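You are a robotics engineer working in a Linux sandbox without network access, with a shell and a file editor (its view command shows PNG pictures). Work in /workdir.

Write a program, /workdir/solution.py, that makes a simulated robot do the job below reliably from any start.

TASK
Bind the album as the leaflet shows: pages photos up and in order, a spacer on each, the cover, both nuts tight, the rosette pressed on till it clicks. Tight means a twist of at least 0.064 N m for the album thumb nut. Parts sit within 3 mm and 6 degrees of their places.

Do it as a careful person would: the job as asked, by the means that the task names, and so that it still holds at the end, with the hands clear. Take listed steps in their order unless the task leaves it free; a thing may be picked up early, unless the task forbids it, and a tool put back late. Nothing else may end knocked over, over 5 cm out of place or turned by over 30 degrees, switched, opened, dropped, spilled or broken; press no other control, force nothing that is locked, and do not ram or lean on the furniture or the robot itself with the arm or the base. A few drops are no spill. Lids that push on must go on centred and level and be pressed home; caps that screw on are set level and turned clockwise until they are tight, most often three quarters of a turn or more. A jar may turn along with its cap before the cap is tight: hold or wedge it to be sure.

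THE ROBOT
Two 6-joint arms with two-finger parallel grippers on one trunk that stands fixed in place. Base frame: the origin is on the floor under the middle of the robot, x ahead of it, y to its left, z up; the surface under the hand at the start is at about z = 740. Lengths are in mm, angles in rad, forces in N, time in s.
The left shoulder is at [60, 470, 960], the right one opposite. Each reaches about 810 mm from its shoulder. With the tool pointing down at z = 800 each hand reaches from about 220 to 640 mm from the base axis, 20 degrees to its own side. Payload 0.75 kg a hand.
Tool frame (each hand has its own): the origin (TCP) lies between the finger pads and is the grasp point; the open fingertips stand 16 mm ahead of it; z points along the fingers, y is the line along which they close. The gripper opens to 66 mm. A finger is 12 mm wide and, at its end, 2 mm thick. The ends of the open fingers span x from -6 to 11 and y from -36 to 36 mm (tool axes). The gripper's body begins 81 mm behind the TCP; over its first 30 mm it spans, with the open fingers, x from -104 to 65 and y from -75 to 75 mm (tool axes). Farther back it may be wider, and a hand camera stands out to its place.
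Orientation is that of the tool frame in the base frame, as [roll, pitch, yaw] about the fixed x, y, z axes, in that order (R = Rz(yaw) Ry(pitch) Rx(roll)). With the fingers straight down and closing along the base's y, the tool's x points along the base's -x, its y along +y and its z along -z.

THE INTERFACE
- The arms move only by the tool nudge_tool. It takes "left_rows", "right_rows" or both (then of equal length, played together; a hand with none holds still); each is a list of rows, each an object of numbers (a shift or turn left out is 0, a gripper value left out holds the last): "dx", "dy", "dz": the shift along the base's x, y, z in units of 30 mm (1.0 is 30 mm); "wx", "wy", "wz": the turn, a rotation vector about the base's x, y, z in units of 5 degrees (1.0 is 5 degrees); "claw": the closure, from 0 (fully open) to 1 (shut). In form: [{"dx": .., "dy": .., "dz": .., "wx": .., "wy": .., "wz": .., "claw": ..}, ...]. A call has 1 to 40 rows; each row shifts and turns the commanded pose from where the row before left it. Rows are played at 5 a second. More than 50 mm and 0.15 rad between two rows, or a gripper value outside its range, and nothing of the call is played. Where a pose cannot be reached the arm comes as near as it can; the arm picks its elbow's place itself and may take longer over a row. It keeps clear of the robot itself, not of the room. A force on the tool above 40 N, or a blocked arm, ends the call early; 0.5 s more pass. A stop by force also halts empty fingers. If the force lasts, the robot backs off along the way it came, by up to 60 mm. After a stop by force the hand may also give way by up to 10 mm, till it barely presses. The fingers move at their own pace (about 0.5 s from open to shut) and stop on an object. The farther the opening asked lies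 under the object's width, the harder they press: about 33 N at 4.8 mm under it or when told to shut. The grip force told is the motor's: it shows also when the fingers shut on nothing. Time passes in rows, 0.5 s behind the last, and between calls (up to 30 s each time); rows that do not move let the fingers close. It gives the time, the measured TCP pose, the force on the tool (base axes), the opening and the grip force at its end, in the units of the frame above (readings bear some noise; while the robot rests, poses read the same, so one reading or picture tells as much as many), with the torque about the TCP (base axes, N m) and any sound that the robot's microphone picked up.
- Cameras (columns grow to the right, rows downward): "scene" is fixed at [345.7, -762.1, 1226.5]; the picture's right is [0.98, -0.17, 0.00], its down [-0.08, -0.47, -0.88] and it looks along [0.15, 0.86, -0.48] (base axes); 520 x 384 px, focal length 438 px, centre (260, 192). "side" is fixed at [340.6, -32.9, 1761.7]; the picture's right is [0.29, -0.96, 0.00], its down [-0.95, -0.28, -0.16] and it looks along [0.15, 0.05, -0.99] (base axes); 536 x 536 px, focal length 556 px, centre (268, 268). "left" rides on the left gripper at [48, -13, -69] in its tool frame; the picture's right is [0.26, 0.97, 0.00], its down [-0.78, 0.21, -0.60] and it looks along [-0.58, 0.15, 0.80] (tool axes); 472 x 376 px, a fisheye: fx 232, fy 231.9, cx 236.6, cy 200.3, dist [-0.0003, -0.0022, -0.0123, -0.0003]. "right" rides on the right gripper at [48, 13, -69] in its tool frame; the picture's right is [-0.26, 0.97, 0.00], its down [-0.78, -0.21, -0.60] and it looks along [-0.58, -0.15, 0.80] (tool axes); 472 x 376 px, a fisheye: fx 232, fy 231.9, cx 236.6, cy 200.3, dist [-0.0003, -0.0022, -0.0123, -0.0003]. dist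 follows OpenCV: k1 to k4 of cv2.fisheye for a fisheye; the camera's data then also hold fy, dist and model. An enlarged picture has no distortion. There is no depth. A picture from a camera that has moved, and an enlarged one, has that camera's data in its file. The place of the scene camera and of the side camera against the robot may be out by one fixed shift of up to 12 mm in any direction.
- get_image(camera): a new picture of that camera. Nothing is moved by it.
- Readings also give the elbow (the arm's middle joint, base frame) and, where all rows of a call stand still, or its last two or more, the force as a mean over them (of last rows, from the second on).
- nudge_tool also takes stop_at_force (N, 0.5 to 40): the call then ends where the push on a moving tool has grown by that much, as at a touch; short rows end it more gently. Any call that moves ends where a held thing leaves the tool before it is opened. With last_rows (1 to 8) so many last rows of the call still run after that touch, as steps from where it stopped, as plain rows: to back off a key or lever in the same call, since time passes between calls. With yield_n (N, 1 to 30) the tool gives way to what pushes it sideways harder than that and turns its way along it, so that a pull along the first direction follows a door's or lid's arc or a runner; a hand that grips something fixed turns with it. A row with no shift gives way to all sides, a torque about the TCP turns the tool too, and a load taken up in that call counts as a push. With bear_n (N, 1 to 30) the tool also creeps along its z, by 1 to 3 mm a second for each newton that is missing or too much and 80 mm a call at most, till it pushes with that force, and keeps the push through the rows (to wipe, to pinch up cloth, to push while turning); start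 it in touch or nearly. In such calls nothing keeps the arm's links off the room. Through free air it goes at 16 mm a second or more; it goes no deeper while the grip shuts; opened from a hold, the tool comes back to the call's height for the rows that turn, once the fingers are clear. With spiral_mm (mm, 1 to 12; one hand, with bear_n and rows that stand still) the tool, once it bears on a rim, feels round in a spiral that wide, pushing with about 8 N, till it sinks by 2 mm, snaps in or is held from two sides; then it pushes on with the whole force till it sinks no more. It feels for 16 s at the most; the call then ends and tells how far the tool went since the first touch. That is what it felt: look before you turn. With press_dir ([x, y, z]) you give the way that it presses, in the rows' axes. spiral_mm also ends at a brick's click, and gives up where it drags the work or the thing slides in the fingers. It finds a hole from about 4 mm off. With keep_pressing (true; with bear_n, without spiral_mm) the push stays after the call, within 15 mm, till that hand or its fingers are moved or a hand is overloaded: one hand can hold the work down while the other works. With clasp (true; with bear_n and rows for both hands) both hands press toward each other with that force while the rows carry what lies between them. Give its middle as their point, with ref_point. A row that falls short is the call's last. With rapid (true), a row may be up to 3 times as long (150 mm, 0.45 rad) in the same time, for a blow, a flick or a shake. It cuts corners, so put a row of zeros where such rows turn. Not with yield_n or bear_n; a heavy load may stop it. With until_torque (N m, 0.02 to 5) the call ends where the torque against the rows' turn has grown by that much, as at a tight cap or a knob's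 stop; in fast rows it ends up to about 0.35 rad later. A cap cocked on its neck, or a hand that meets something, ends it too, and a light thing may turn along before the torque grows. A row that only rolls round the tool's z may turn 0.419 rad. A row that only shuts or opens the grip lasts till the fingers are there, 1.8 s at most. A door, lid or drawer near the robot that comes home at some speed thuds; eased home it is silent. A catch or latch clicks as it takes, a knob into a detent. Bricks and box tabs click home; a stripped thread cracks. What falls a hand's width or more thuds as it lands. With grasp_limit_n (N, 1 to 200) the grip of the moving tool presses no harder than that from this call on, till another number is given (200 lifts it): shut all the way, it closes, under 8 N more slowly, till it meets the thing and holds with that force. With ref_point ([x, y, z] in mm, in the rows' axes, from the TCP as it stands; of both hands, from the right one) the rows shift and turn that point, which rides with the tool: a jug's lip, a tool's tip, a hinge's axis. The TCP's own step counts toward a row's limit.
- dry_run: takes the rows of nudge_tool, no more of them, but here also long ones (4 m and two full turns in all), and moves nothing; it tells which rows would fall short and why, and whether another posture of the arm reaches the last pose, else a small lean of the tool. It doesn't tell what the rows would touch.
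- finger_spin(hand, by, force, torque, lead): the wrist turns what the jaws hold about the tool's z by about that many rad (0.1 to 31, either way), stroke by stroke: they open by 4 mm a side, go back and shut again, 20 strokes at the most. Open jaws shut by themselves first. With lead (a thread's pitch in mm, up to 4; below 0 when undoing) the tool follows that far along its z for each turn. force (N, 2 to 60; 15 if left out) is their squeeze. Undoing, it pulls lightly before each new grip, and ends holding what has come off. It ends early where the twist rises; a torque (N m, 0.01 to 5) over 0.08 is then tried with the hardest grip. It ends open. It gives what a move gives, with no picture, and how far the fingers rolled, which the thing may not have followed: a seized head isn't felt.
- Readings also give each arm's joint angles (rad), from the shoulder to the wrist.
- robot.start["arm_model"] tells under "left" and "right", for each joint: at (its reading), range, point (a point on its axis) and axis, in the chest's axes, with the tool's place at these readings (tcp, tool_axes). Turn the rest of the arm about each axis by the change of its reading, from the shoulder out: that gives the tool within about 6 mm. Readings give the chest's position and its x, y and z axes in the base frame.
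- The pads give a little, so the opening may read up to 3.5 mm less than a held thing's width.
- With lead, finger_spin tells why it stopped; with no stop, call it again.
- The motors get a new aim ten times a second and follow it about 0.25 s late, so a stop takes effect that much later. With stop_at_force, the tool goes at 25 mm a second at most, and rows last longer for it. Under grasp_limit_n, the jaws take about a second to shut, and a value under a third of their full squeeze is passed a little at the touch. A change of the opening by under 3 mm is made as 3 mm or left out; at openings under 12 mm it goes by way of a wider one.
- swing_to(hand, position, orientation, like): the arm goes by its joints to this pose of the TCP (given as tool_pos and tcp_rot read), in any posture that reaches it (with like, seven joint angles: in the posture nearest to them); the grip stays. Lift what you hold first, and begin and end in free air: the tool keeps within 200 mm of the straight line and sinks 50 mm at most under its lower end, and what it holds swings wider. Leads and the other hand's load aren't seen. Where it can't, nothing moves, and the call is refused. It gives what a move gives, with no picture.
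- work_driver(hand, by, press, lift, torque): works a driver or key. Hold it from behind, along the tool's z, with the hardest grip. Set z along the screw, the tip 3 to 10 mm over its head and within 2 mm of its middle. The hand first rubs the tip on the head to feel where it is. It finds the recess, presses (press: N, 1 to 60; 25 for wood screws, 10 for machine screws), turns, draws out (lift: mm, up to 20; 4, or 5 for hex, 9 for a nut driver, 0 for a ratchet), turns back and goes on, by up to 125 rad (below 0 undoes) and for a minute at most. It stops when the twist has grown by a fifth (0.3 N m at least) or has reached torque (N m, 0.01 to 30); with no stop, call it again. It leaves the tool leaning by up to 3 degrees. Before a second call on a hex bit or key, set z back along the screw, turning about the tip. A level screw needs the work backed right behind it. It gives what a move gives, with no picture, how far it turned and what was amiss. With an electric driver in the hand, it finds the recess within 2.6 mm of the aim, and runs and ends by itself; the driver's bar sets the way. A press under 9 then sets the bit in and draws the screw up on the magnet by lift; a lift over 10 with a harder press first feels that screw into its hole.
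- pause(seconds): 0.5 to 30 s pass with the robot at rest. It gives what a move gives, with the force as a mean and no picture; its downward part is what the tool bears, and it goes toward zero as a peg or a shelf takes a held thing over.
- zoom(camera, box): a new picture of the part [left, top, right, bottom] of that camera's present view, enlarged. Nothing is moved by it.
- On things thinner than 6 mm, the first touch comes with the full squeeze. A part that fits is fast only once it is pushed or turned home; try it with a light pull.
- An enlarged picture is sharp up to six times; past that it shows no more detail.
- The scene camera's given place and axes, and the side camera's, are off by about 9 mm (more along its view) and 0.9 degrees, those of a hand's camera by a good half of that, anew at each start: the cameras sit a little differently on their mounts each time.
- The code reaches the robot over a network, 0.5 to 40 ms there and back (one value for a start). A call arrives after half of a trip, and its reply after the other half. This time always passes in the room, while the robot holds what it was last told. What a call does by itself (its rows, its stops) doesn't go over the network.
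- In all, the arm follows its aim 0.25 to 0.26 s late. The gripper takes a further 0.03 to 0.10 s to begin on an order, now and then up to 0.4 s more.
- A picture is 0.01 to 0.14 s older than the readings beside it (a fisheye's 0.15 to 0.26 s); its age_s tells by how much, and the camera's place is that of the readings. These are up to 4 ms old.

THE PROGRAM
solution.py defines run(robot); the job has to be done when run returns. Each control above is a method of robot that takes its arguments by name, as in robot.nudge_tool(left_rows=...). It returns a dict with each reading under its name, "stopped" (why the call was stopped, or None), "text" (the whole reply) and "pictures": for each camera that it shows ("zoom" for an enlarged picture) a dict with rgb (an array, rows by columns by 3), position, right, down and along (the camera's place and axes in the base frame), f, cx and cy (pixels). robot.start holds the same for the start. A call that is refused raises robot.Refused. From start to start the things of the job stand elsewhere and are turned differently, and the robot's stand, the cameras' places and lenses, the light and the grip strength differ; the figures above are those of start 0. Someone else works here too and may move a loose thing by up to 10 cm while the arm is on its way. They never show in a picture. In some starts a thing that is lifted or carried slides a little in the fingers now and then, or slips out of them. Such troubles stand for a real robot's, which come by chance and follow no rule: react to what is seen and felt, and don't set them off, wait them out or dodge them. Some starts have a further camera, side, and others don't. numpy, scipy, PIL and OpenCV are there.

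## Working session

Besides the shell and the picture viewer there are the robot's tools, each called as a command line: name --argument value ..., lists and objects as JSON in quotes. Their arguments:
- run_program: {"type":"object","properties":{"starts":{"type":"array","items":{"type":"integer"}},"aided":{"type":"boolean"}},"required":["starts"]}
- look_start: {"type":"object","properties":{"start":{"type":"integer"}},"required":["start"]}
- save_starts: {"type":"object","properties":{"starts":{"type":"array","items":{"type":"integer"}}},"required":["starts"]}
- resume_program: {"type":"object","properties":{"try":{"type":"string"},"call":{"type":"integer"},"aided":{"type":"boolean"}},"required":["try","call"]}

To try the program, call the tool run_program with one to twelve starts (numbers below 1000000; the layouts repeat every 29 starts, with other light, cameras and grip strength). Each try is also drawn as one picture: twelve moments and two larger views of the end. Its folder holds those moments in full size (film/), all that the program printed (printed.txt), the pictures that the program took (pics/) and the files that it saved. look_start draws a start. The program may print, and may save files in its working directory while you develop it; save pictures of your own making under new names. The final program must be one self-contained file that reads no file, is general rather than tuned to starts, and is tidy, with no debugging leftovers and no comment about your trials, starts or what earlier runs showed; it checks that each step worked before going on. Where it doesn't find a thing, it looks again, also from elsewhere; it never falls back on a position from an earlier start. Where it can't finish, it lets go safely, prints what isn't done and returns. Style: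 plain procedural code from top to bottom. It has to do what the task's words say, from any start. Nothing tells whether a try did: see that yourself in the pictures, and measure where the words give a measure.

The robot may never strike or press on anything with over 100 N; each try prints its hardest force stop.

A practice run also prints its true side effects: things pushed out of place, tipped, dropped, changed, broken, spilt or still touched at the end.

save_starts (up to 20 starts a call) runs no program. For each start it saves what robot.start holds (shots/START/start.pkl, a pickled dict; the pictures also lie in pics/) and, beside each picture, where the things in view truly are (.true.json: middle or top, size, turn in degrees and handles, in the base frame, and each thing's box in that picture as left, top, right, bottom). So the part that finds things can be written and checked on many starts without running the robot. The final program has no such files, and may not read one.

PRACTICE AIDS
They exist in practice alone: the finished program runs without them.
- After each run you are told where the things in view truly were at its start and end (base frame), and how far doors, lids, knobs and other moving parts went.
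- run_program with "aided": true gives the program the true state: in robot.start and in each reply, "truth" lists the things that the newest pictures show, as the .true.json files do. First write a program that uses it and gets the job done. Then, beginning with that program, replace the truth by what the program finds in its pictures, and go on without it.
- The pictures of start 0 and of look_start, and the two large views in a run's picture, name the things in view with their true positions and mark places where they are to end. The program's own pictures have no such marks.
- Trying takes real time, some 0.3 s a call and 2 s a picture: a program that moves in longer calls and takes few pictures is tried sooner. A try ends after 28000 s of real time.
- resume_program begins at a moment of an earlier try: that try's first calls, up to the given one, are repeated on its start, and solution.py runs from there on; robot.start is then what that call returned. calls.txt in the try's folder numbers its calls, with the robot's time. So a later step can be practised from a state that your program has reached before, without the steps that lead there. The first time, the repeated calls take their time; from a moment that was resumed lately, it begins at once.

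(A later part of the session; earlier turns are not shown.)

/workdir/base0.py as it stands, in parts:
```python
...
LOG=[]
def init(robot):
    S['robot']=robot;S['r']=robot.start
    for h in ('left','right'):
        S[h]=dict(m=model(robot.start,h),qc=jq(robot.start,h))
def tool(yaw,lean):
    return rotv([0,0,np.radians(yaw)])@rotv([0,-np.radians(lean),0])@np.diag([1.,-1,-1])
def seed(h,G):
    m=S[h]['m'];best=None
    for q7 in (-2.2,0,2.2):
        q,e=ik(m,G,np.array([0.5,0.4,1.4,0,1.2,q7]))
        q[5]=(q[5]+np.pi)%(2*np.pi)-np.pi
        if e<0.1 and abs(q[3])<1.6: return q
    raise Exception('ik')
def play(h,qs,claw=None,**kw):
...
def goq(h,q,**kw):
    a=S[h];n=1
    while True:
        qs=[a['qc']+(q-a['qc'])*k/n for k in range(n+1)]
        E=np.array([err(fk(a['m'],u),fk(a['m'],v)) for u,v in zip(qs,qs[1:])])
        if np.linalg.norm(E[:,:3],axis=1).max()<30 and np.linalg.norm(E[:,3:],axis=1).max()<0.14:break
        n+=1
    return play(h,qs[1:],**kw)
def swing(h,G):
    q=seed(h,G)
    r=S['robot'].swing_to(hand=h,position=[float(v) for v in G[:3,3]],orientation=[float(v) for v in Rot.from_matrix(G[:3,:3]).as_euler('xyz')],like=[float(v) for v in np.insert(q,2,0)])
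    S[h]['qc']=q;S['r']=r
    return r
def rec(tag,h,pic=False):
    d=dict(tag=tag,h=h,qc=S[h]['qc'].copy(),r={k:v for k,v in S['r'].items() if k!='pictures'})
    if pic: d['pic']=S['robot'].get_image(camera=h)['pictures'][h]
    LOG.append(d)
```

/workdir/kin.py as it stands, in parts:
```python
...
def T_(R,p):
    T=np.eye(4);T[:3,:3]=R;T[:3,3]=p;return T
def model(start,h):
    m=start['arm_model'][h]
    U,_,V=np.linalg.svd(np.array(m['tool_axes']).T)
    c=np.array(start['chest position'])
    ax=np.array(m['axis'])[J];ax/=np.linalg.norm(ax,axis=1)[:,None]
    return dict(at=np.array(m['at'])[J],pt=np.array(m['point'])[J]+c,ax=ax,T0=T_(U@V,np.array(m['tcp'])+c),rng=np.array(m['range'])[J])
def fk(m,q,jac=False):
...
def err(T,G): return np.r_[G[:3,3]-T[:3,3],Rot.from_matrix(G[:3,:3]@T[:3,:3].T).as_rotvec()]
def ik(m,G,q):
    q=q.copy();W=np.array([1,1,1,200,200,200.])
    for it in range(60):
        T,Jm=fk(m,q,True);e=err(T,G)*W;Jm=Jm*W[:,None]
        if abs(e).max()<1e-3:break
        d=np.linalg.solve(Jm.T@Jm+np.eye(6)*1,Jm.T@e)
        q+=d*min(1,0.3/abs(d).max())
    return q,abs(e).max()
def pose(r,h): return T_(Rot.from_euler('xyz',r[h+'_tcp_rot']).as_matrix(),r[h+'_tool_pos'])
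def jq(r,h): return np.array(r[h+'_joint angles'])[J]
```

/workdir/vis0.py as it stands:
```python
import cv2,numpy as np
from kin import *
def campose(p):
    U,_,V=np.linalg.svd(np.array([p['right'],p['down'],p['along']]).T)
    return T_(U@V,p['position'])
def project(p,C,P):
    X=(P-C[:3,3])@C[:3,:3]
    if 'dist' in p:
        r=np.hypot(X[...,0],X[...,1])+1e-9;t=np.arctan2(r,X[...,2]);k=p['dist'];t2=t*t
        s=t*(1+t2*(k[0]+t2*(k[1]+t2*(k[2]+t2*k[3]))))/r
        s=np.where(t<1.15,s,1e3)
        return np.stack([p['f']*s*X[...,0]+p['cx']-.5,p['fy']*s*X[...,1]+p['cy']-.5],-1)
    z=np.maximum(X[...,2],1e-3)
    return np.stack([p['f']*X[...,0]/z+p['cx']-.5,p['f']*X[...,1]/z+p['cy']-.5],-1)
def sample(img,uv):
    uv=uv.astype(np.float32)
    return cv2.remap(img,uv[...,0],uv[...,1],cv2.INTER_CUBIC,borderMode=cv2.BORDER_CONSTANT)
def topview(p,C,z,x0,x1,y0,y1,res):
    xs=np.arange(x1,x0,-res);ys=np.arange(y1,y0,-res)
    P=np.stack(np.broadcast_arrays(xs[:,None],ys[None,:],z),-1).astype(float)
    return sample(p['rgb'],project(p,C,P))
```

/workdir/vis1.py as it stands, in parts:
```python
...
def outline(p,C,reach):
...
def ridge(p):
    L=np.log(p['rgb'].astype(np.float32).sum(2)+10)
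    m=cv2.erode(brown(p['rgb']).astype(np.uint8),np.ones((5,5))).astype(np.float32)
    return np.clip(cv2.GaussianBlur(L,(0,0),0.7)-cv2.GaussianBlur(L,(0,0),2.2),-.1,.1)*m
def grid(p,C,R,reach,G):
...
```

```bash
cd /workdir; cat >> vis1.py <<'E'
def gridpts():
    P=[];N=[]
    fr=np.array([.3,.7])
    for i in range(-6,7):
        for j in range(-14,15):
            for u in fr:
                if j<14:P.append([i*25.4,(j+u)*25.4,746]);N.append([1,0,0])
                if i<6:P.append([(i+u)*25.4,j*25.4,746]);N.append([0,1,0])
    P=np.array(P,float);N=np.array(N,float);return P,N,np.cross([0,0,1],N)
E
cat > t3.py <<'E'
from vis1 import *
import pickle,json,time
np.set_printoptions(precision=2,suppress=True,linewidth=200)
D=pickle.load(open('runs/005_start0/log.pkl','rb'));L=D['log']
G=gridpts()
M={h:model(D['start'],h) for h in ('left','right')}
res=[]
last={}
for i,l in enumerate(L):
    if 'pic' not in l: continue
    h=l['h'];p=l['pic'];C0=campose(p);C0[:2,3]-=[560,50]
    C=C0.copy()
    t0=time.time()
    if l['tag'].startswith('sweep'): C=last[h]@C0
    else:
      try:
        for reach in (50,25,10): C,r,H=outline(p,C,reach)
      except Exception as e: print('x')
    R=ridge(p)
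    try:
        for reach in (11,8,5,3,2): C,r,H=grid(p,C,R,reach,G)
    except Exception as e: print(i,'fail');continue
    last[h]=C@np.linalg.inv(C0) if (abs(r)<.5).mean()>.8 else last.get(h)
    e=err(C0,C)
    res.append((i,C,C0,len(r),(abs(r)<.5).mean()))
    if not l['tag'].startswith('sweep') or i%16==0: print(i,h,l['tag'],len(r),'%.2f %.2f'%(np.median(abs(r)),(abs(r)<.5).mean()),e[:3],np.degrees(e[3:]),np.sqrt(np.diag(np.linalg.inv(H)))[:3]*.2,'%.2f'%(time.time()-t0))
pickle.dump(res,open('t3.pkl','wb'))
E
python3 t3.py
```

```text
0 right start 212 0.16 0.85 [ 0.67 -1.55 -1.26] [ 2.08 -0.15 -5.06] [0.82 0.72 0.55] 0.26
1 right park 202 0.13 0.90 [-6.18  1.51 -2.74] [ 3.02  0.52 -6.04] [0.36 0.36 0.35] 0.22
2 left start 212 0.19 0.88 [-2.69  0.36 -4.49] [-0.01  0.38 -1.8 ] [0.87 0.64 0.53] 0.22
3 left park 253 0.09 0.94 [ 4.47  0.96 -2.06] [ 0.96  0.27 -1.11] [0.3  0.32 0.3 ] 0.21
4 left pose 560 0.12 0.97 [-1.99  4.63 -1.28] [ 1.74  0.22 -1.1 ] [0.17 0.12 0.08] 0.36
5 left pose 425 0.09 0.95 [ 5.19 -3.86  5.73] [ 1.71 -0.31 -0.64] [0.1  0.08 0.06] 0.29
6 left pose 370 0.10 0.97 [-4.5  -0.65 -2.02] [ 1.97 -0.41 -1.52] [0.08 0.06 0.04] 0.30
7 left pose 302 0.08 0.95 [3.99 1.14 4.27] [ 1.55 -0.12 -0.99] [0.07 0.05 0.03] 0.26
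8 left pose 250 0.08 0.97 [13.34 -1.99 -1.56] [ 1.81 -0.78 -0.26] [0.07 0.05 0.04] 0.21
9 left pose 388 0.10 0.96 [  7.38 -14.83  -0.98] [ 1.9  -0.72 -0.98] [0.06 0.05 0.03] 0.25
10 left pose 499 0.10 0.92 [ 5.74  8.02 -5.45] [ 2.26 -0.61 -1.  ] [0.07 0.06 0.03] 0.30
11 left pose 450 0.09 0.91 [  4.07 -24.15   3.58] [ 1.69 -0.26 -0.87] [0.06 0.05 0.03] 0.27
12 fail
13 left pose 269 0.09 0.94 [ 1.08 -1.92 -2.85] [ 1.58 -2.08  0.24] [0.05 0.05 0.02] 0.23
14 left pose 327 0.08 0.95 [ 6.56 -3.34 -4.71] [ 2.31  0.68 -0.2 ] [0.05 0.05 0.02] 0.25
15 left pose 371 0.07 0.94 [-1.33  0.78 -3.35] [ 0.96 -2.36 -3.1 ] [0.05 0.06 0.02] 0.25
16 left pose 137 0.32 0.61 [ 3.59 -2.93 -1.52] [-3.63  0.16 -0.89] [0.2  0.22 0.21] 0.21
17 left pose 43 0.05 0.84 [ -1.54  12.37 -12.14] [-4.36 -3.32 -2.38] [0.67 0.53 0.31] 0.13
18 left pose 49 0.07 0.92 [ 5.04 -3.57 -3.77] [-0.42 -0.05 -0.63] [0.42 0.18 0.34] 0.13
32 left sweep0 485 0.10 0.93 [  2.65 -19.96  -2.88] [ 1.89 -0.22 -1.01] [0.06 0.05 0.03] 0.17
48 left sweep1 511 0.10 0.92 [  2.13 -20.87  -3.16] [ 1.78 -0.21 -1.08] [0.07 0.05 0.04] 0.19
64 left sweep2 522 0.12 0.89 [  2.4  -21.08  -2.56] [ 1.73 -0.35 -1.14] [0.07 0.05 0.04] 0.21
80 left sweep3 499 0.10 0.92 [  2.6  -20.8   -2.43] [ 1.89 -0.54 -1.15] [0.06 0.05 0.03] 0.18
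96 left sweep4 483 0.10 0.93 [  2.36 -20.9   -2.82] [ 1.76 -0.32 -1.15] [0.06 0.05 0.03] 0.19
112 left sweep5 479 0.10 0.92 [  2.37 -20.99  -2.94] [ 1.76 -0.3  -1.17] [0.07 0.05 0.03] 0.18
115 right pose 532 0.12 0.89 [-12.5   -2.53  -2.83] [ 3.65  1.   -5.18] [0.2  0.16 0.1 ] 0.28
116 right pose 470 0.11 0.91 [-4.51  6.16  1.9 ] [ 3.92  0.41 -5.55] [0.11 0.08 0.07] 0.30
117 right pose 420 0.09 0.88 [-12.27   3.95  -4.07] [ 3.54  0.17 -4.63] [0.08 0.06 0.04] 0.28
118 right pose 340 0.10 0.88 [-5.83  2.08  2.64] [ 4.11  0.25 -5.22] [0.07 0.05 0.04] 0.26
119 right pose 283 0.10 0.87 [-0.51  5.21 -4.6 ] [ 3.74 -0.17 -5.78] [0.08 0.06 0.07] 0.21
120 right pose 419 0.10 0.87 [-3.54 -4.79 -4.88] [ 3.74  0.22 -5.2 ] [0.06 0.05 0.04] 0.25
121 right pose 500 0.12 0.93 [ -5.16 -75.64  -4.81] [ 3.93  0.67 -4.76] [0.08 0.06 0.05] 0.33
122 right pose 466 0.11 0.92 [-5.66  3.5   1.35] [ 4.03  0.82 -4.95] [0.06 0.05 0.04] 0.30
123 right pose 428 0.10 0.95 [ 2.73 13.73 -3.62] [ 4.01  1.61 -6.07] [0.05 0.04 0.03] 0.29
124 right pose 180 0.52 0.48 [-27.69   6.48  26.53] [  1.45 -10.97  -6.08] [0.15 0.07 0.05] 0.24
125 right pose 160 0.80 0.35 [ 0.19 -3.37 -0.25] [-1.31  3.17 -4.2 ] [0.11 0.09 0.04] 0.24
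126 right pose 383 0.10 0.89 [-3.03  0.3  -1.22] [ 1.79  1.93 -4.41] [0.06 0.05 0.03] 0.24
127 right pose 220 0.10 0.93 [ -5.32 -23.21  -5.05] [ 4.76  1.54 -6.44] [0.09 0.14 0.09] 0.18
128 right pose 64 0.07 0.97 [-9.78  5.13 -0.34] [ 1.08 -1.14 -5.32] [0.38 0.18 0.29] 0.13
129 right pose 18 0.90 0.39 [-2.21  8.75 -5.64] [  1.23   0.91 -10.89] [1.07 0.62 1.26] 0.13
numpy/_core/fromnumeric.py:3860: RuntimeWarning: Mean of empty slice.
  return _methods._mean(a, axis=axis, dtype=dtype,
numpy/_core/_methods.py:144: RuntimeWarning: invalid value encountered in scalar divide
  ret = ret.dtype.type(ret / rcount)
```

```bash
cd /workdir; cat > t4.py <<'E'
from vis1 import *
import pickle,json,time
np.set_printoptions(precision=1,suppress=True,linewidth=200)
D=pickle.load(open('runs/005_start0/log.pkl','rb'));L=D['log']
res=pickle.load(open('t3.pkl','rb'))
m=model(D['start'],'left')
X=None
for i,C,C0,n,f in res:
    l=L[i]
    if not l['tag'].startswith('sweep'):continue
    q=jq(l['r'],'left')
    if X is None:
        C0=C0.copy();C0[:2,3]+=[560,50]
        X=np.linalg.inv(pose(l['r'],'left'))@C0;print(X)
    C=C.copy();C[:2,3]+=[560,50+25.4]
    qt,e=ik(m,C@np.linalg.inv(X),q)
    if i==19: q0=l['qc'].copy();q0[0]-=.004
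    j=int(l['tag'][-1])
    print(l['tag'],'cmd %5.1f read %5.1f true %5.1f'%((l['qc']-q0)[j]*1e3,(q-q0)[j]*1e3,(qt-q0)[j]*1e3),'  t-q',(qt-q)*1e3,' q-c',(q-l['qc'])*1e3)
E
python3 t4.py
```

```text
[[  0.3  -0.8  -0.6  48.4]
 [  1.    0.2   0.2 -12.1]
 [  0.   -0.6   0.8 -70.4]
 [  0.    0.    0.    1. ]]
sweep0 cmd   4.0 read   0.8 true  -7.2   t-q [ -8.   -2.4  22.8 -21.4  -6.4 -18.8]  q-c [-3.2  3.3 23.1  0.2 -7.6  5.1]
sweep0 cmd   8.0 read   5.8 true  -3.7   t-q [ -9.5  -2.8  20.  -21.3  -5.9 -18.4]  q-c [-2.2  5.3 21.1  0.2 -5.6  5.1]
sweep0 cmd  12.0 read   9.8 true  -0.4   t-q [-10.2  -2.7  21.3 -21.1  -6.9 -19.1]  q-c [-2.2  5.3 19.1  0.2 -3.6  5.1]
sweep0 cmd  16.0 read  12.8 true   4.3   t-q [ -8.4  -2.4  20.6 -22.2  -6.9 -16.2]  q-c [-3.2  7.3 16.1  0.2 -1.6  2.1]
sweep0 cmd  12.0 read  12.8 true   5.5   t-q [ -7.3  -1.8  19.  -21.8  -6.7 -18.1]  q-c [ 0.8  7.3 16.1  0.2 -1.6  0.1]
sweep0 cmd   8.0 read   9.8 true   4.8   t-q [ -5.   -1.7  19.3 -22.3  -6.6 -18.5]  q-c [ 1.8  7.3 16.1  0.2 -8.6  2.1]
sweep0 cmd   4.0 read   5.8 true  -0.2   t-q [ -6.   -1.6  21.2 -23.   -8.6 -17.7]  q-c [ 1.8  7.3 14.1  5.2 -3.6 -1.9]
sweep0 cmd   0.0 read   2.8 true  -3.7   t-q [ -6.5  -3.3  19.5 -20.6  -7.7 -20.9]  q-c [ 2.8  9.3 14.1  5.2 -1.6 -1.9]
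sweep0 cmd  -4.0 read  -2.2 true  -7.3   t-q [ -5.1  -3.   19.1 -21.3  -5.8 -18.9]  q-c [ 1.8  9.3 14.1  5.2 -1.6 -1.9]
sweep0 cmd  -8.0 read  -6.2 true -11.1   t-q [ -4.9  -2.8  18.8 -20.9  -5.8 -18. ]  q-c [ 1.8  9.3 14.1  5.2 -1.6 -3.9]
sweep0 cmd -12.0 read  -9.2 true -15.0   t-q [ -5.8  -3.   21.2 -21.7  -5.6 -18.1]  q-c [ 2.8  9.3 12.1  5.2 -0.6 -3.9]
sweep0 cmd -16.0 read -13.2 true -18.7   t-q [ -5.5  -2.6  20.2 -20.9  -7.  -18.7]  q-c [ 2.8  9.3 12.1  5.2  1.4 -3.9]
sweep0 cmd -12.0 read -13.2 true -20.8   t-q [ -7.6  -2.5  20.1 -21.2  -6.8 -18.3]  q-c [-1.2  9.3 12.1  5.2  1.4 -3.9]
sweep0 cmd  -8.0 read -11.2 true -20.3   t-q [ -9.1  -2.4  20.9 -21.3  -4.2 -18.3]  q-c [-3.2  9.3 10.1  5.2  1.4 -1.9]
sweep0 cmd  -4.0 read  -6.2 true -18.5   t-q [-12.3  -2.   20.1 -21.5  -6.1 -18. ]  q-c [-2.2  9.3 10.1  7.2 -0.6 -3.9]
sweep0 cmd   0.0 read  -2.2 true -12.8   t-q [-10.6  -1.8  20.  -20.   -7.4 -20.9]  q-c [-2.2  9.3 10.1  5.2  1.4  0.1]
sweep1 cmd  10.0 read  17.3 true  13.9   t-q [ -7.9  -3.4  20.  -20.4  -7.4 -18.1]  q-c [-2.2  7.3 10.1  2.2  1.4 -3.9]
sweep1 cmd  20.0 read  24.3 true  20.2   t-q [ -7.9  -4.1  20.4 -20.4  -5.7 -20.3]  q-c [-2.2  4.3 10.1  2.2 -0.6  0.1]
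sweep1 cmd  30.0 read  31.3 true  28.0   t-q [ -7.8  -3.3  18.1 -18.8  -4.  -18.2]  q-c [-2.2  1.3 12.1  0.2 -5.6  5.1]
sweep1 cmd  40.0 read  45.3 true  38.0   t-q [ -7.8  -7.4  21.2 -23.4  -6.8 -15.5]  q-c [-2.2  5.3 12.1  3.2 -5.6 -3.9]
sweep1 cmd  30.0 read  45.3 true  42.9   t-q [ -7.7  -2.5  23.7 -21.6 -12.4 -13.9]  q-c [-2.2 15.3  9.1  2.2  3.4 -4.9]
sweep1 cmd  20.0 read  45.3 true  42.8   t-q [ -7.4  -2.6  20.  -23.8  -6.8 -18.3]  q-c [-2.2 25.3  9.1  3.2  3.4  2.1]
sweep1 cmd  10.0 read  45.3 true  42.7   t-q [ -7.3  -2.7  19.7 -20.6  -7.5 -17.2]  q-c [-2.2 35.3  9.1  3.2  3.4 -1.9]
sweep1 cmd   0.0 read  35.3 true  38.7   t-q [ -7.5   3.4  19.1 -20.3  -4.  -18. ]  q-c [-2.2 35.3 10.1  3.2 -1.6 -3.9]
sweep1 cmd -10.0 read  30.3 true  28.2   t-q [ -7.4  -2.2  20.6 -20.5  -7.1 -18.5]  q-c [-2.2 40.3 10.1  2.2 -1.6  2.1]
sweep1 cmd -20.0 read  23.3 true  24.0   t-q [ -7.3   0.6  22.2 -20.9  -8.  -17.4]  q-c [-2.2 43.3  9.1  2.2  1.4  0.1]
sweep1 cmd -30.0 read   7.3 true   5.3   t-q [ -7.1  -2.   19.  -21.4  -6.8 -19.6]  q-c [-2.2 37.3  9.1  2.2 -3.6  2.1]
sweep1 cmd -40.0 read   0.3 true   4.3   t-q [ -7.6   3.9  20.7 -21.   -6.5 -24.2]  q-c [-1.2 40.3  7.1  2.2  5.4  5.1]
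sweep1 cmd -30.0 read   0.3 true  -1.9   t-q [ -7.   -2.3  19.6 -20.6  -4.2 -18.9]  q-c [-1.2 30.3  7.1  2.2  3.4  2.1]
sweep1 cmd -20.0 read   0.3 true  -2.2   t-q [ -7.1  -2.6  19.7 -18.5  -5.6 -18.9]  q-c [-1.2 20.3  7.1  0.2 -0.6  0.1]
sweep1 cmd -10.0 read   0.3 true  -2.1   t-q [ -7.1  -2.5  19.6 -21.4  -9.7 -16.8]  q-c [-1.2 10.3  7.1  3.2  3.4 -1.9]
sweep1 cmd   0.0 read   3.3 true  -0.8   t-q [ -7.   -4.1  19.4 -20.   -5.  -14.5]  q-c [-1.2  3.3  9.1  2.2 -3.6  0.1]
sweep2 cmd   8.0 read  16.1 true  33.6   t-q [ -7.   -1.8  17.5 -18.2  -6.1 -19.4]  q-c [-1.2  3.3  8.1 -3.8 -3.6  5.1]
sweep2 cmd  16.0 read  17.1 true  37.1   t-q [ -7.1  -1.7  20.  -21.2  -6.5 -18.5]  q-c [-1.2  5.3  1.1  0.2 -0.6  2.1]
sweep2 cmd  24.0 read  24.1 true  42.4   t-q [ -7.   -3.2  18.3 -21.3  -6.1 -18.1]  q-c [-1.2  7.3  0.1  0.2 -0.6  2.1]
sweep2 cmd  32.0 read  33.1 true  50.0   t-q [ -6.9  -2.4  16.9 -21.7  -6.  -17.8]  q-c [-1.2  7.3  1.1  0.2 -0.6  3.1]
sweep2 cmd  24.0 read  31.1 true  53.4   t-q [ -6.9  -4.2  22.3 -23.7  -9.6 -14.2]  q-c [-1.2 10.3  7.1  5.2  6.4 -3.9]
sweep2 cmd  16.0 read  31.1 true  50.6   t-q [ -7.   -2.2  19.5 -20.2  -7.2 -17.6]  q-c [-1.2 10.3 15.1  0.2  5.4  5.1]
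sweep2 cmd   8.0 read  26.1 true  48.7   t-q [ -7.   -2.1  22.6 -20.4  -6.  -17. ]  q-c [-1.2 10.3 18.1  0.2  3.4  3.1]
sweep2 cmd   0.0 read  21.1 true  42.9   t-q [ -6.9  -2.2  21.8 -22.9  -5.2 -15.3]  q-c [-1.2 10.3 21.1  3.2 -0.6 -3.9]
sweep2 cmd  -8.0 read  17.1 true  37.2   t-q [ -6.7  -1.9  20.1 -17.7  -4.7 -21.5]  q-c [-1.2 10.3 25.1  0.2 -3.6  3.1]
sweep2 cmd -16.0 read   0.1 true  25.8   t-q [ -6.9  -2.   25.7 -23.2  -9.2 -15.9]  q-c [-1.2 10.3 16.1  2.2 -0.6 -1.9]
sweep2 cmd -24.0 read -11.9 true   8.8   t-q [ -7.   -2.   20.7 -20.3  -7.3 -18.4]  q-c [-1.2 10.3 12.1  2.2  1.4 -1.9]
sweep2 cmd -32.0 read -17.9 true   5.5   t-q [ -6.9  -1.7  23.4 -21.2  -6.8 -18.6]  q-c [-1.2 10.3 14.1  2.2  1.4  0.1]
sweep2 cmd -24.0 read -13.9 true   3.6   t-q [ -7.   -1.9  17.5 -19.3  -3.1 -14.9]  q-c [-1.2 10.3 10.1 -3.8 -5.6  3.1]
sweep2 cmd -16.0 read  -4.9 true  14.1   t-q [ -6.9  -1.6  19.  -20.7  -6.5 -18.6]  q-c [-1.2 10.3 11.1  2.2 -8.6  0.1]
sweep2 cmd  -8.0 read  -4.9 true  14.8   t-q [ -6.9  -1.3  19.7 -20.7  -6.7 -17.8]  q-c [-1.2 10.3  3.1  2.2 -5.6 -1.9]
sweep2 cmd   0.0 read   9.1 true  26.4   t-q [ -6.9  -0.9  17.3 -20.2  -6.9 -18.1]  q-c [-1.2 10.3  9.1 -1.8 -5.6  3.1]
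sweep3 cmd   5.0 read   2.2 true -19.5   t-q [ -6.9  -3.   19.4 -21.8  -6.5 -18.1]  q-c [-1.2 12.3  9.1 -2.8 -5.6  2.1]
sweep3 cmd  10.0 read   9.2 true -14.2   t-q [ -6.9  -2.9  19.2 -23.5  -6.2 -18.5]  q-c [-1.2 12.3  9.1 -0.8 -5.6  2.1]
sweep3 cmd  15.0 read  14.2 true  -7.5   t-q [ -6.8  -2.7  19.3 -21.7  -9.  -17.5]  q-c [-1.2 12.3  9.1 -0.8 -0.6 -1.9]
sweep3 cmd  20.0 read  24.2 true   0.5   t-q [ -6.7  -2.5  19.  -23.8  -5.6 -17.4]  q-c [-1.2 12.3  9.1  4.2 -0.6 -4.9]
sweep3 cmd  15.0 read  24.2 true   4.0   t-q [ -6.8  -2.4  20.9 -20.2  -7.6 -18.4]  q-c [-1.2 12.3  7.1  9.2  1.4 -4.9]
sweep3 cmd  10.0 read  14.2 true  -3.0   t-q [ -6.8  -2.3  20.7 -17.2  -6.5 -20.6]  q-c [-1.2 12.3  7.1  4.2  1.4  2.1]
sweep3 cmd   5.0 read  14.2 true  -5.9   t-q [ -7.   -2.4  20.9 -20.2  -6.9 -17.6]  q-c [-1.2 12.3  7.1  9.2  1.4 -4.9]
sweep3 cmd   0.0 read   5.2 true -12.4   t-q [ -6.9  -2.2  21.  -17.7  -7.  -20.7]  q-c [-1.2 12.3  7.1  5.2  1.4  2.1]
sweep3 cmd  -5.0 read   3.2 true -16.3   t-q [ -7.   -1.9  20.2 -19.5  -6.4 -18.2]  q-c [-1.2 12.3  7.1  8.2  1.4 -3.9]
sweep3 cmd -10.0 read  -6.8 true -21.1   t-q [ -7.1  -2.   20.6 -14.3  -6.9 -21.9]  q-c [-1.2 12.3  7.1  3.2  1.4  2.1]
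sweep3 cmd -15.0 read  -6.8 true -27.1   t-q [ -7.2  -1.7  20.2 -20.3  -6.7 -17.8]  q-c [-1.2 12.3  7.1  8.2  1.4 -3.9]
sweep3 cmd -20.0 read -15.8 true -31.4   t-q [ -7.1  -1.4  20.  -15.7  -6.5 -23.5]  q-c [-1.2 12.3  7.1  4.2  1.4  2.1]
sweep3 cmd -15.0 read -17.8 true -37.3   t-q [ -7.1  -1.5  20.3 -19.5  -6.7 -21.3]  q-c [-1.2 12.3  7.1 -2.8  1.4  5.1]
sweep3 cmd -10.0 read  -6.8 true -34.3   t-q [ -7.1  -1.5  20.6 -27.5  -6.9 -14.9]  q-c [-1.2 12.3  7.1  3.2  1.4  0.1]
sweep3 cmd  -5.0 read  -6.8 true -27.7   t-q [ -7.1  -3.5  20.5 -20.9  -7.  -17.7]  q-c [-1.2 14.3  7.1 -1.8  1.4  0.1]
sweep3 cmd   0.0 read   3.2 true -22.8   t-q [ -7.   -2.9  19.2 -26.1  -5.9 -15.4]  q-c [-1.2 14.3  7.1  3.2  1.4 -3.9]
sweep4 cmd   5.0 read   1.4 true  -4.3   t-q [ -7.1  -2.9  19.  -19.1  -5.8 -18.4]  q-c [-1.2 14.3  7.1  3.2 -3.6 -3.9]
sweep4 cmd  10.0 read   1.4 true  -4.8   t-q [ -7.   -2.9  17.2 -19.2  -6.2 -19.5]  q-c [-1.2 14.3 12.1  0.2 -8.6  2.1]
sweep4 cmd  15.0 read   5.4 true  -4.0   t-q [ -7.   -2.7  19.2 -26.1  -9.5 -13.7]  q-c [-1.2 14.3 12.1  5.2 -9.6 -1.9]
sweep4 cmd  20.0 read  12.4 true   2.3   t-q [ -6.8  -2.8  19.8 -21.3 -10.2 -21.3]  q-c [-1.2 14.3 12.1  5.2 -7.6  3.1]
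sweep4 cmd  15.0 read  15.4 true   6.9   t-q [ -7.1  -3.1  20.2 -21.3  -8.5 -18.7]  q-c [-1.2 14.3 12.1  5.2  0.4  3.1]
sweep4 cmd  10.0 read   6.4 true   5.5   t-q [ -7.1  -3.1  20.  -19.2  -0.9 -18.8]  q-c [-1.2 14.3 12.1  2.2 -3.6  3.1]
sweep4 cmd   5.0 read   6.4 true   0.7   t-q [ -6.8  -2.8  20.3 -22.3  -5.7 -18. ]  q-c [-1.2 14.3 12.1  2.2  1.4  3.1]
sweep4 cmd   0.0 read   1.4 true  -0.8   t-q [ -7.1  -2.7  19.9 -18.4  -2.2 -18.9]  q-c [-1.2 14.3 12.1 -1.8  1.4  3.1]
sweep4 cmd  -5.0 read   1.4 true  -4.7   t-q [ -6.8  -2.7  20.2 -21.3  -6.1 -18. ]  q-c [-1.2 14.3 12.1 -1.8  6.4  3.1]
sweep4 cmd -10.0 read -10.6 true -15.9   t-q [ -7.   -2.7  19.8 -21.   -5.3 -17.6]  q-c [-1.2 14.3 12.1 -1.8 -0.6  3.1]
sweep4 cmd -15.0 read -10.6 true -17.1   t-q [ -6.9  -2.5  19.6 -21.   -6.5 -17.4]  q-c [-1.2 14.3 12.1 -1.8  4.4  3.1]
sweep4 cmd -20.0 read -24.6 true -23.7   t-q [ -6.8  -2.4  17.4 -21.2   0.9 -19.1]  q-c [-1.2 14.3 14.1 -1.8 -4.6  5.1]
sweep4 cmd -15.0 read -22.6 true -30.9   t-q [ -6.9  -2.2  19.9 -21.1  -8.3 -18.1]  q-c [-1.2 14.3 14.1 -1.8 -7.6  5.1]
sweep4 cmd -10.0 read -22.6 true -28.9   t-q [ -6.8  -2.2  19.9 -21.3  -6.3 -18.1]  q-c [ -1.2  14.3  14.1  -1.8 -12.6   5.1]
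sweep4 cmd  -5.0 read -17.6 true -28.3   t-q [ -6.9  -2.3  20.1 -26.9 -10.7  -9.3]  q-c [ -1.2  14.3  17.1   3.2 -12.6  -3.9]
sweep4 cmd   0.0 read  -7.6 true -15.3   t-q [ -7.   -2.7  20.7 -20.7  -7.7 -18.2]  q-c [-1.2 14.3 17.1  5.2 -7.6 -3.9]
sweep5 cmd   5.0 read  -3.9 true -21.3   t-q [ -6.9  -2.5  20.2 -20.9  -6.8 -17.4]  q-c [-1.2 14.3 17.1  5.2 -7.6 -8.9]
sweep5 cmd  10.0 read   9.1 true -10.3   t-q [ -6.8  -2.2  19.2 -21.4  -5.9 -19.4]  q-c [-1.2 14.3 17.1  2.2 -7.6 -0.9]
sweep5 cmd  15.0 read   9.1 true -10.6   t-q [ -6.9  -2.4  22.5 -21.9  -8.3 -19.7]  q-c [-1.2 14.3 10.1  5.2 -0.6 -5.9]
sweep5 cmd  20.0 read  21.1 true -10.4   t-q [ -6.9  -2.4  20.3 -17.8  -5.5 -31.4]  q-c [-1.2 14.3 10.1  3.2 -0.6  1.1]
sweep5 cmd  15.0 read  12.1 true   2.6   t-q [ -6.9  -2.2  19.7 -21.3  -5.1  -9.5]  q-c [-1.2 14.3 10.1  2.2 -0.6 -2.9]
sweep5 cmd  10.0 read  12.1 true  -6.9   t-q [ -6.9  -2.2  20.4 -21.3  -6.9 -19. ]  q-c [-1.2 14.3  9.1  2.2  1.4  2.1]
sweep5 cmd   5.0 read   2.1 true -15.6   t-q [ -7.1  -2.2  20.  -20.7  -6.8 -17.7]  q-c [-1.2 14.3  9.1  2.2  1.4 -2.9]
sweep5 cmd   0.0 read   2.1 true -17.4   t-q [ -7.1  -1.9  19.5 -20.7  -6.5 -19.5]  q-c [-1.2 14.3  9.1  2.2  1.4  2.1]
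sweep5 cmd  -5.0 read  -6.9 true -22.8   t-q [ -6.9  -1.8  19.6 -21.6  -6.7 -15.9]  q-c [-1.2 14.3  9.1  2.2  1.4 -1.9]
sweep5 cmd -10.0 read  -6.9 true -24.5   t-q [ -7.   -2.   19.7 -21.4  -7.1 -17.6]  q-c [-1.2 14.3  9.1  2.2  1.4  3.1]
sweep5 cmd -15.0 read -13.9 true -30.2   t-q [ -6.8  -1.8  19.5 -21.9  -6.8 -16.3]  q-c [-1.2 14.3  9.1  2.2  1.4  1.1]
sweep5 cmd -20.0 read -18.9 true -32.1   t-q [ -6.8  -1.6  18.9 -21.8  -6.4 -13.2]  q-c [-1.2 14.3  9.1  2.2  1.4  1.1]
sweep5 cmd -15.0 read -18.9 true -37.2   t-q [ -7.   -1.8  19.3 -21.   -6.8 -18.3]  q-c [-1.2 14.3  9.1  2.2  1.4 -3.9]
sweep5 cmd -10.0 read -18.9 true -36.7   t-q [ -6.9  -1.9  19.8 -21.5  -7.2 -17.8]  q-c [-1.2 14.3  9.1  2.2  1.4 -8.9]
sweep5 cmd  -5.0 read -10.9 true -30.9   t-q [ -6.8  -1.5  19.4 -21.5  -8.2 -20. ]  q-c [-1.2 14.3  9.1  2.2  3.4 -5.9]
sweep5 cmd   0.0 read  -3.9 true -25.3   t-q [ -6.9  -1.5  19.  -20.7  -8.1 -21.3]  q-c [-1.2 14.3  9.1  2.2  6.4 -3.9]
```

```bash
cd /workdir; cat > t5.py <<'E'
from kin import *
import pickle
np.set_printoptions(precision=1,suppress=True,linewidth=200)
D=pickle.load(open('runs/005_start0/log.pkl','rb'));L=D['log']
for h in ('left','right'):
  m=model(D['start'],h)
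  S=[l for l in L if l['h']==h and l['tag'].startswith('sweep')]
  Q=np.array([jq(l['r'],h) for l in S])
  for name,dq,dp in [('none',1e-9,1e-9),('.01',.01,1e-9),('.01,1mm',.01,1),('.5deg',np.radians(.5),1e-9),('.02',.02,1e-9),('0,1mm',1e-9,1)]:
    C=[]
    for l in S:
        G=fk(m,l['qc']);e=Rot.from_matrix(G[:3,:3]).as_euler('xyz')
        G=T_(Rot.from_euler('xyz',np.round(e/dq)*dq).as_matrix(),np.round(G[:3,3]/dp)*dp)
        C.append(ik(m,G,l['qc'])[0])
    C=np.array(C)
    out=[]
    for j in range(6):
        best=(9,0,0)
        for d in np.arange(0,25,.5)*1e-3:
          for g in np.arange(-5,30,1)*1e-3:
            x=Q[0,j];X=[]
            for c in C[:,j]: x=min(max(x,c+g-d),c+g+d);X.append(x)
            best=min(best,(np.sqrt(np.mean((np.array(X)-Q[:,j])**2)),d,g))
        out.append(np.array(best)*1e3)
    print(h,name,*out)
E
python3 t5.py
```

```text
left none [0.5 1.5 0. ] [ 3.4 14.  25. ] [ 4.   1.5 11. ] [2.4 2.  4. ] [4.1 1.  0. ] [ 3.2  2.5 -2. ]
left .01 [ 0.4  2.5 -1. ] [ 2.8 16.  24. ] [4.  6.5 9. ] [3.4 5.5 3. ] [4.8 6.  1. ] [ 5.2  3.5 -3. ]
left .01,1mm [ 0.5  2.5 -1. ] [ 2.8 16.5 24. ] [4. 6. 9.] [3.5 5.5 3. ] [4.8 5.5 1. ] [ 5.1  4.  -2. ]
left .5deg [0.3 2.5 0. ] [ 2.5 15.  23. ] [ 3.7  5.  11. ] [3.  4.5 2. ] [4.3 7.5 1. ] [3.5 2.5 0. ]
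left .02 [ 0.8  4.  -1. ] [ 2.1 17.  22. ] [ 5. 10.  8.] [ 5. 23. 10.] [ 6.2 13.  -1. ] [ 6.5 12.5 -1. ]
left 0,1mm [0.5 2.  0. ] [ 3. 15. 24.] [ 3.6  5.  12. ] [2.4 2.5 4. ] [ 4.  2. -1.] [ 3.2  3.5 -2. ]
right none [ 0.9  1.5 -1. ] [ 3.5 13.5 26. ] [2.7 1.5 8. ] [2.8 3.  5. ] [2.8 2.  1. ] [ 3.2  5.5 -3. ]
right .01 [ 0.8  2.5 -2. ] [ 3.1 15.5 25. ] [3.6 4.5 6. ] [3.4 8.  3. ] [2.8 7.  0. ] [ 3.9  9.  -5. ]
right .01,1mm [ 0.7  2.  -2. ] [ 3. 16. 25.] [3.7 6.  6. ] [3.4 7.  2. ] [2.7 7.  0. ] [ 4.  9. -5.]
right .5deg [ 0.7  2.5 -1. ] [ 2.6 14.5 24. ] [3. 5. 8.] [2.9 5.5 3. ] [ 3.3 10.   0. ] [ 3.2  6.  -2. ]
right .02 [ 1.   3.5 -2. ] [ 2.4 17.5 23. ] [4.1 9.5 5. ] [ 4.6 21.5  9. ] [ 4.2 15.5 -2. ] [ 5.1 22.  -5. ]
right 0,1mm [ 0.7  2.  -1. ] [ 3.  14.5 25. ] [2.7 5.  9. ] [2.8 3.  4. ] [2.5 2.5 0. ] [ 3.2  5.5 -3. ]
```

```bash
cd /workdir
cat > exp.py <<'E'
def run(robot):
    init(robot)
    try:
        swing('right',T_(tool(0,20),[330,-300,950]))
        h='left'
        swing(h,T_(tool(0,33),[480,150,930]))
        q0=seed(h,T_(tool(0,33),[500,60,880]))
        goq(h,q0-[.01,.05,.03,.02,.02,.02]);goq(h,q0)
        for k in range(6):
            play(h,[q0]*3);rec('still',h,True)
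        q=q0.copy()
        for j,st in [(1,1),(2,1.5),(5,2),(4,2),(0,.5),(3,2)]:
            for k in range(14):
                q[j]+=st/1000
                play(h,[q.copy()]*3);rec(f'sweep{j}',h,True)
        for ax in range(3):
            for k in range(10):
                G=fk(S[h]['m'],q);G[ax,3]-=0.5;q=ik(S[h]['m'],G,q)[0]
                play(h,[q.copy()]*3);rec(f'cart{ax}',h,True)
    finally:
        pickle.dump(dict(log=LOG,start=robot.start),open('log.pkl','wb'))
E
cat kin.py base0.py exp.py > solution.py
cat > t6.py <<'E'
from vis1 import *
import pickle,sys
np.set_printoptions(precision=1,suppress=True,linewidth=200)
D=pickle.load(open(sys.argv[1]+'/log.pkl','rb'));L=D['log']
G=gridpts();m=model(D['start'],'left');C=None;out=[]
for i,l in enumerate(L):
    p=l['pic'];C0=campose(p);X=np.linalg.inv(pose(l['r'],'left'))@C0;C0[:2,3]-=[560,50]
    if C is None:
        X0=X;C=C0.copy()
        for reach in (50,25,10): C,r,H=outline(p,C,reach)
    else: C=last@C0
    R=ridge(p)
    for reach in (8,4,2): C,r,H=grid(p,C,R,reach,G)
    last=C@np.linalg.inv(C0)
    q=jq(l['r'],'left');T=C@np.linalg.inv(X0);T[:2,3]+=[560,50]
    qt,e=ik(m,T,q)
    if i==0: q0=l['qc'].copy();off=qt-q;T0=T
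    print(l['tag'],'c',(l['qc']-q0)*1e3,'t',(qt-off-q0)*1e3,'q',((q-q0)*1e3).round(0).astype(int),'xyz',err(T0,T)[:3])
E
```

```text
(no output)
```

run_program --starts '[0]' --aided true

```text
start 0: the program ran to its end; ended at 146 s after 244 calls; force stops 0; side effects: none; picture: runs/006_start0/film.png
truly, at the start (base frame, mm): red album page middle [635.0, 295.0, 755.0], turned -90.0 degrees; spacer strip middle [480.0, -100.0, 754.0], turned -90.0 degrees; cream album page middle [480.0, 205.0, 755.0], turned -90.0 degrees; spacer strip middle [480.0, -148.0, 754.0], turned -90.0 degrees; green album page middle [480.0, 385.0, 755.0], turned -90.0 degrees; spacer strip middle [480.0, -196.0, 754.0], turned -90.0 degrees; pink album page middle [635.0, 205.0, 755.0], turned -90.0 degrees; spacer strip middle [480.0, -244.0, 754.0], turned -90.0 degrees; blue album page middle [480.0, 295.0, 755.0], turned -90.0 degrees; spacer strip middle [480.0, -292.0, 754.0], turned -90.0 degrees; album front cover middle [635.0, -105.0, 757.0], turned -90.0 degrees; album thumb nut middle [374.0, -260.0, 746.0], turned 38.0 degrees; album thumb nut middle [501.0, -356.0, 746.0], turned 167.0 degrees; red rosette middle [633.0, -242.0, 752.0], turned 150.0 degrees; album back cover middle [505.0, 50.0, 765.0], turned -90.0 degrees; brown project board middle [560.0, 50.0, 746.0], turned -90.0 degrees
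truly, at the end (base frame, mm): red album page middle [635.0, 295.0, 755.0], turned -90.0 degrees; spacer strip middle [480.0, -100.0, 754.0], turned -90.0 degrees; cream album page middle [480.0, 205.0, 755.0], turned -90.0 degrees; spacer strip middle [480.0, -148.0, 754.0], turned -90.0 degrees; green album page middle [480.0, 385.0, 755.0], turned -90.0 degrees; spacer strip middle [480.0, -196.0, 754.0], turned -90.0 degrees; pink album page middle [635.0, 205.0, 755.0], turned -90.0 degrees; spacer strip middle [480.0, -244.0, 754.0], turned -90.0 degrees; blue album page middle [480.0, 295.0, 755.0], turned -90.0 degrees; spacer strip middle [480.0, -292.0, 754.0], turned -90.0 degrees; album front cover middle [635.0, -105.0, 757.0], turned -90.0 degrees; album thumb nut middle [374.0, -260.0, 746.0], turned 38.0 degrees; album thumb nut middle [501.0, -356.0, 746.0], turned 167.0 degrees; red rosette middle [633.0, -242.0, 752.0], turned 150.0 degrees; album back cover middle [505.0, 50.0, 765.0], turned -90.0 degrees; brown project board middle [560.0, 50.0, 746.0], turned -90.0 degrees
```

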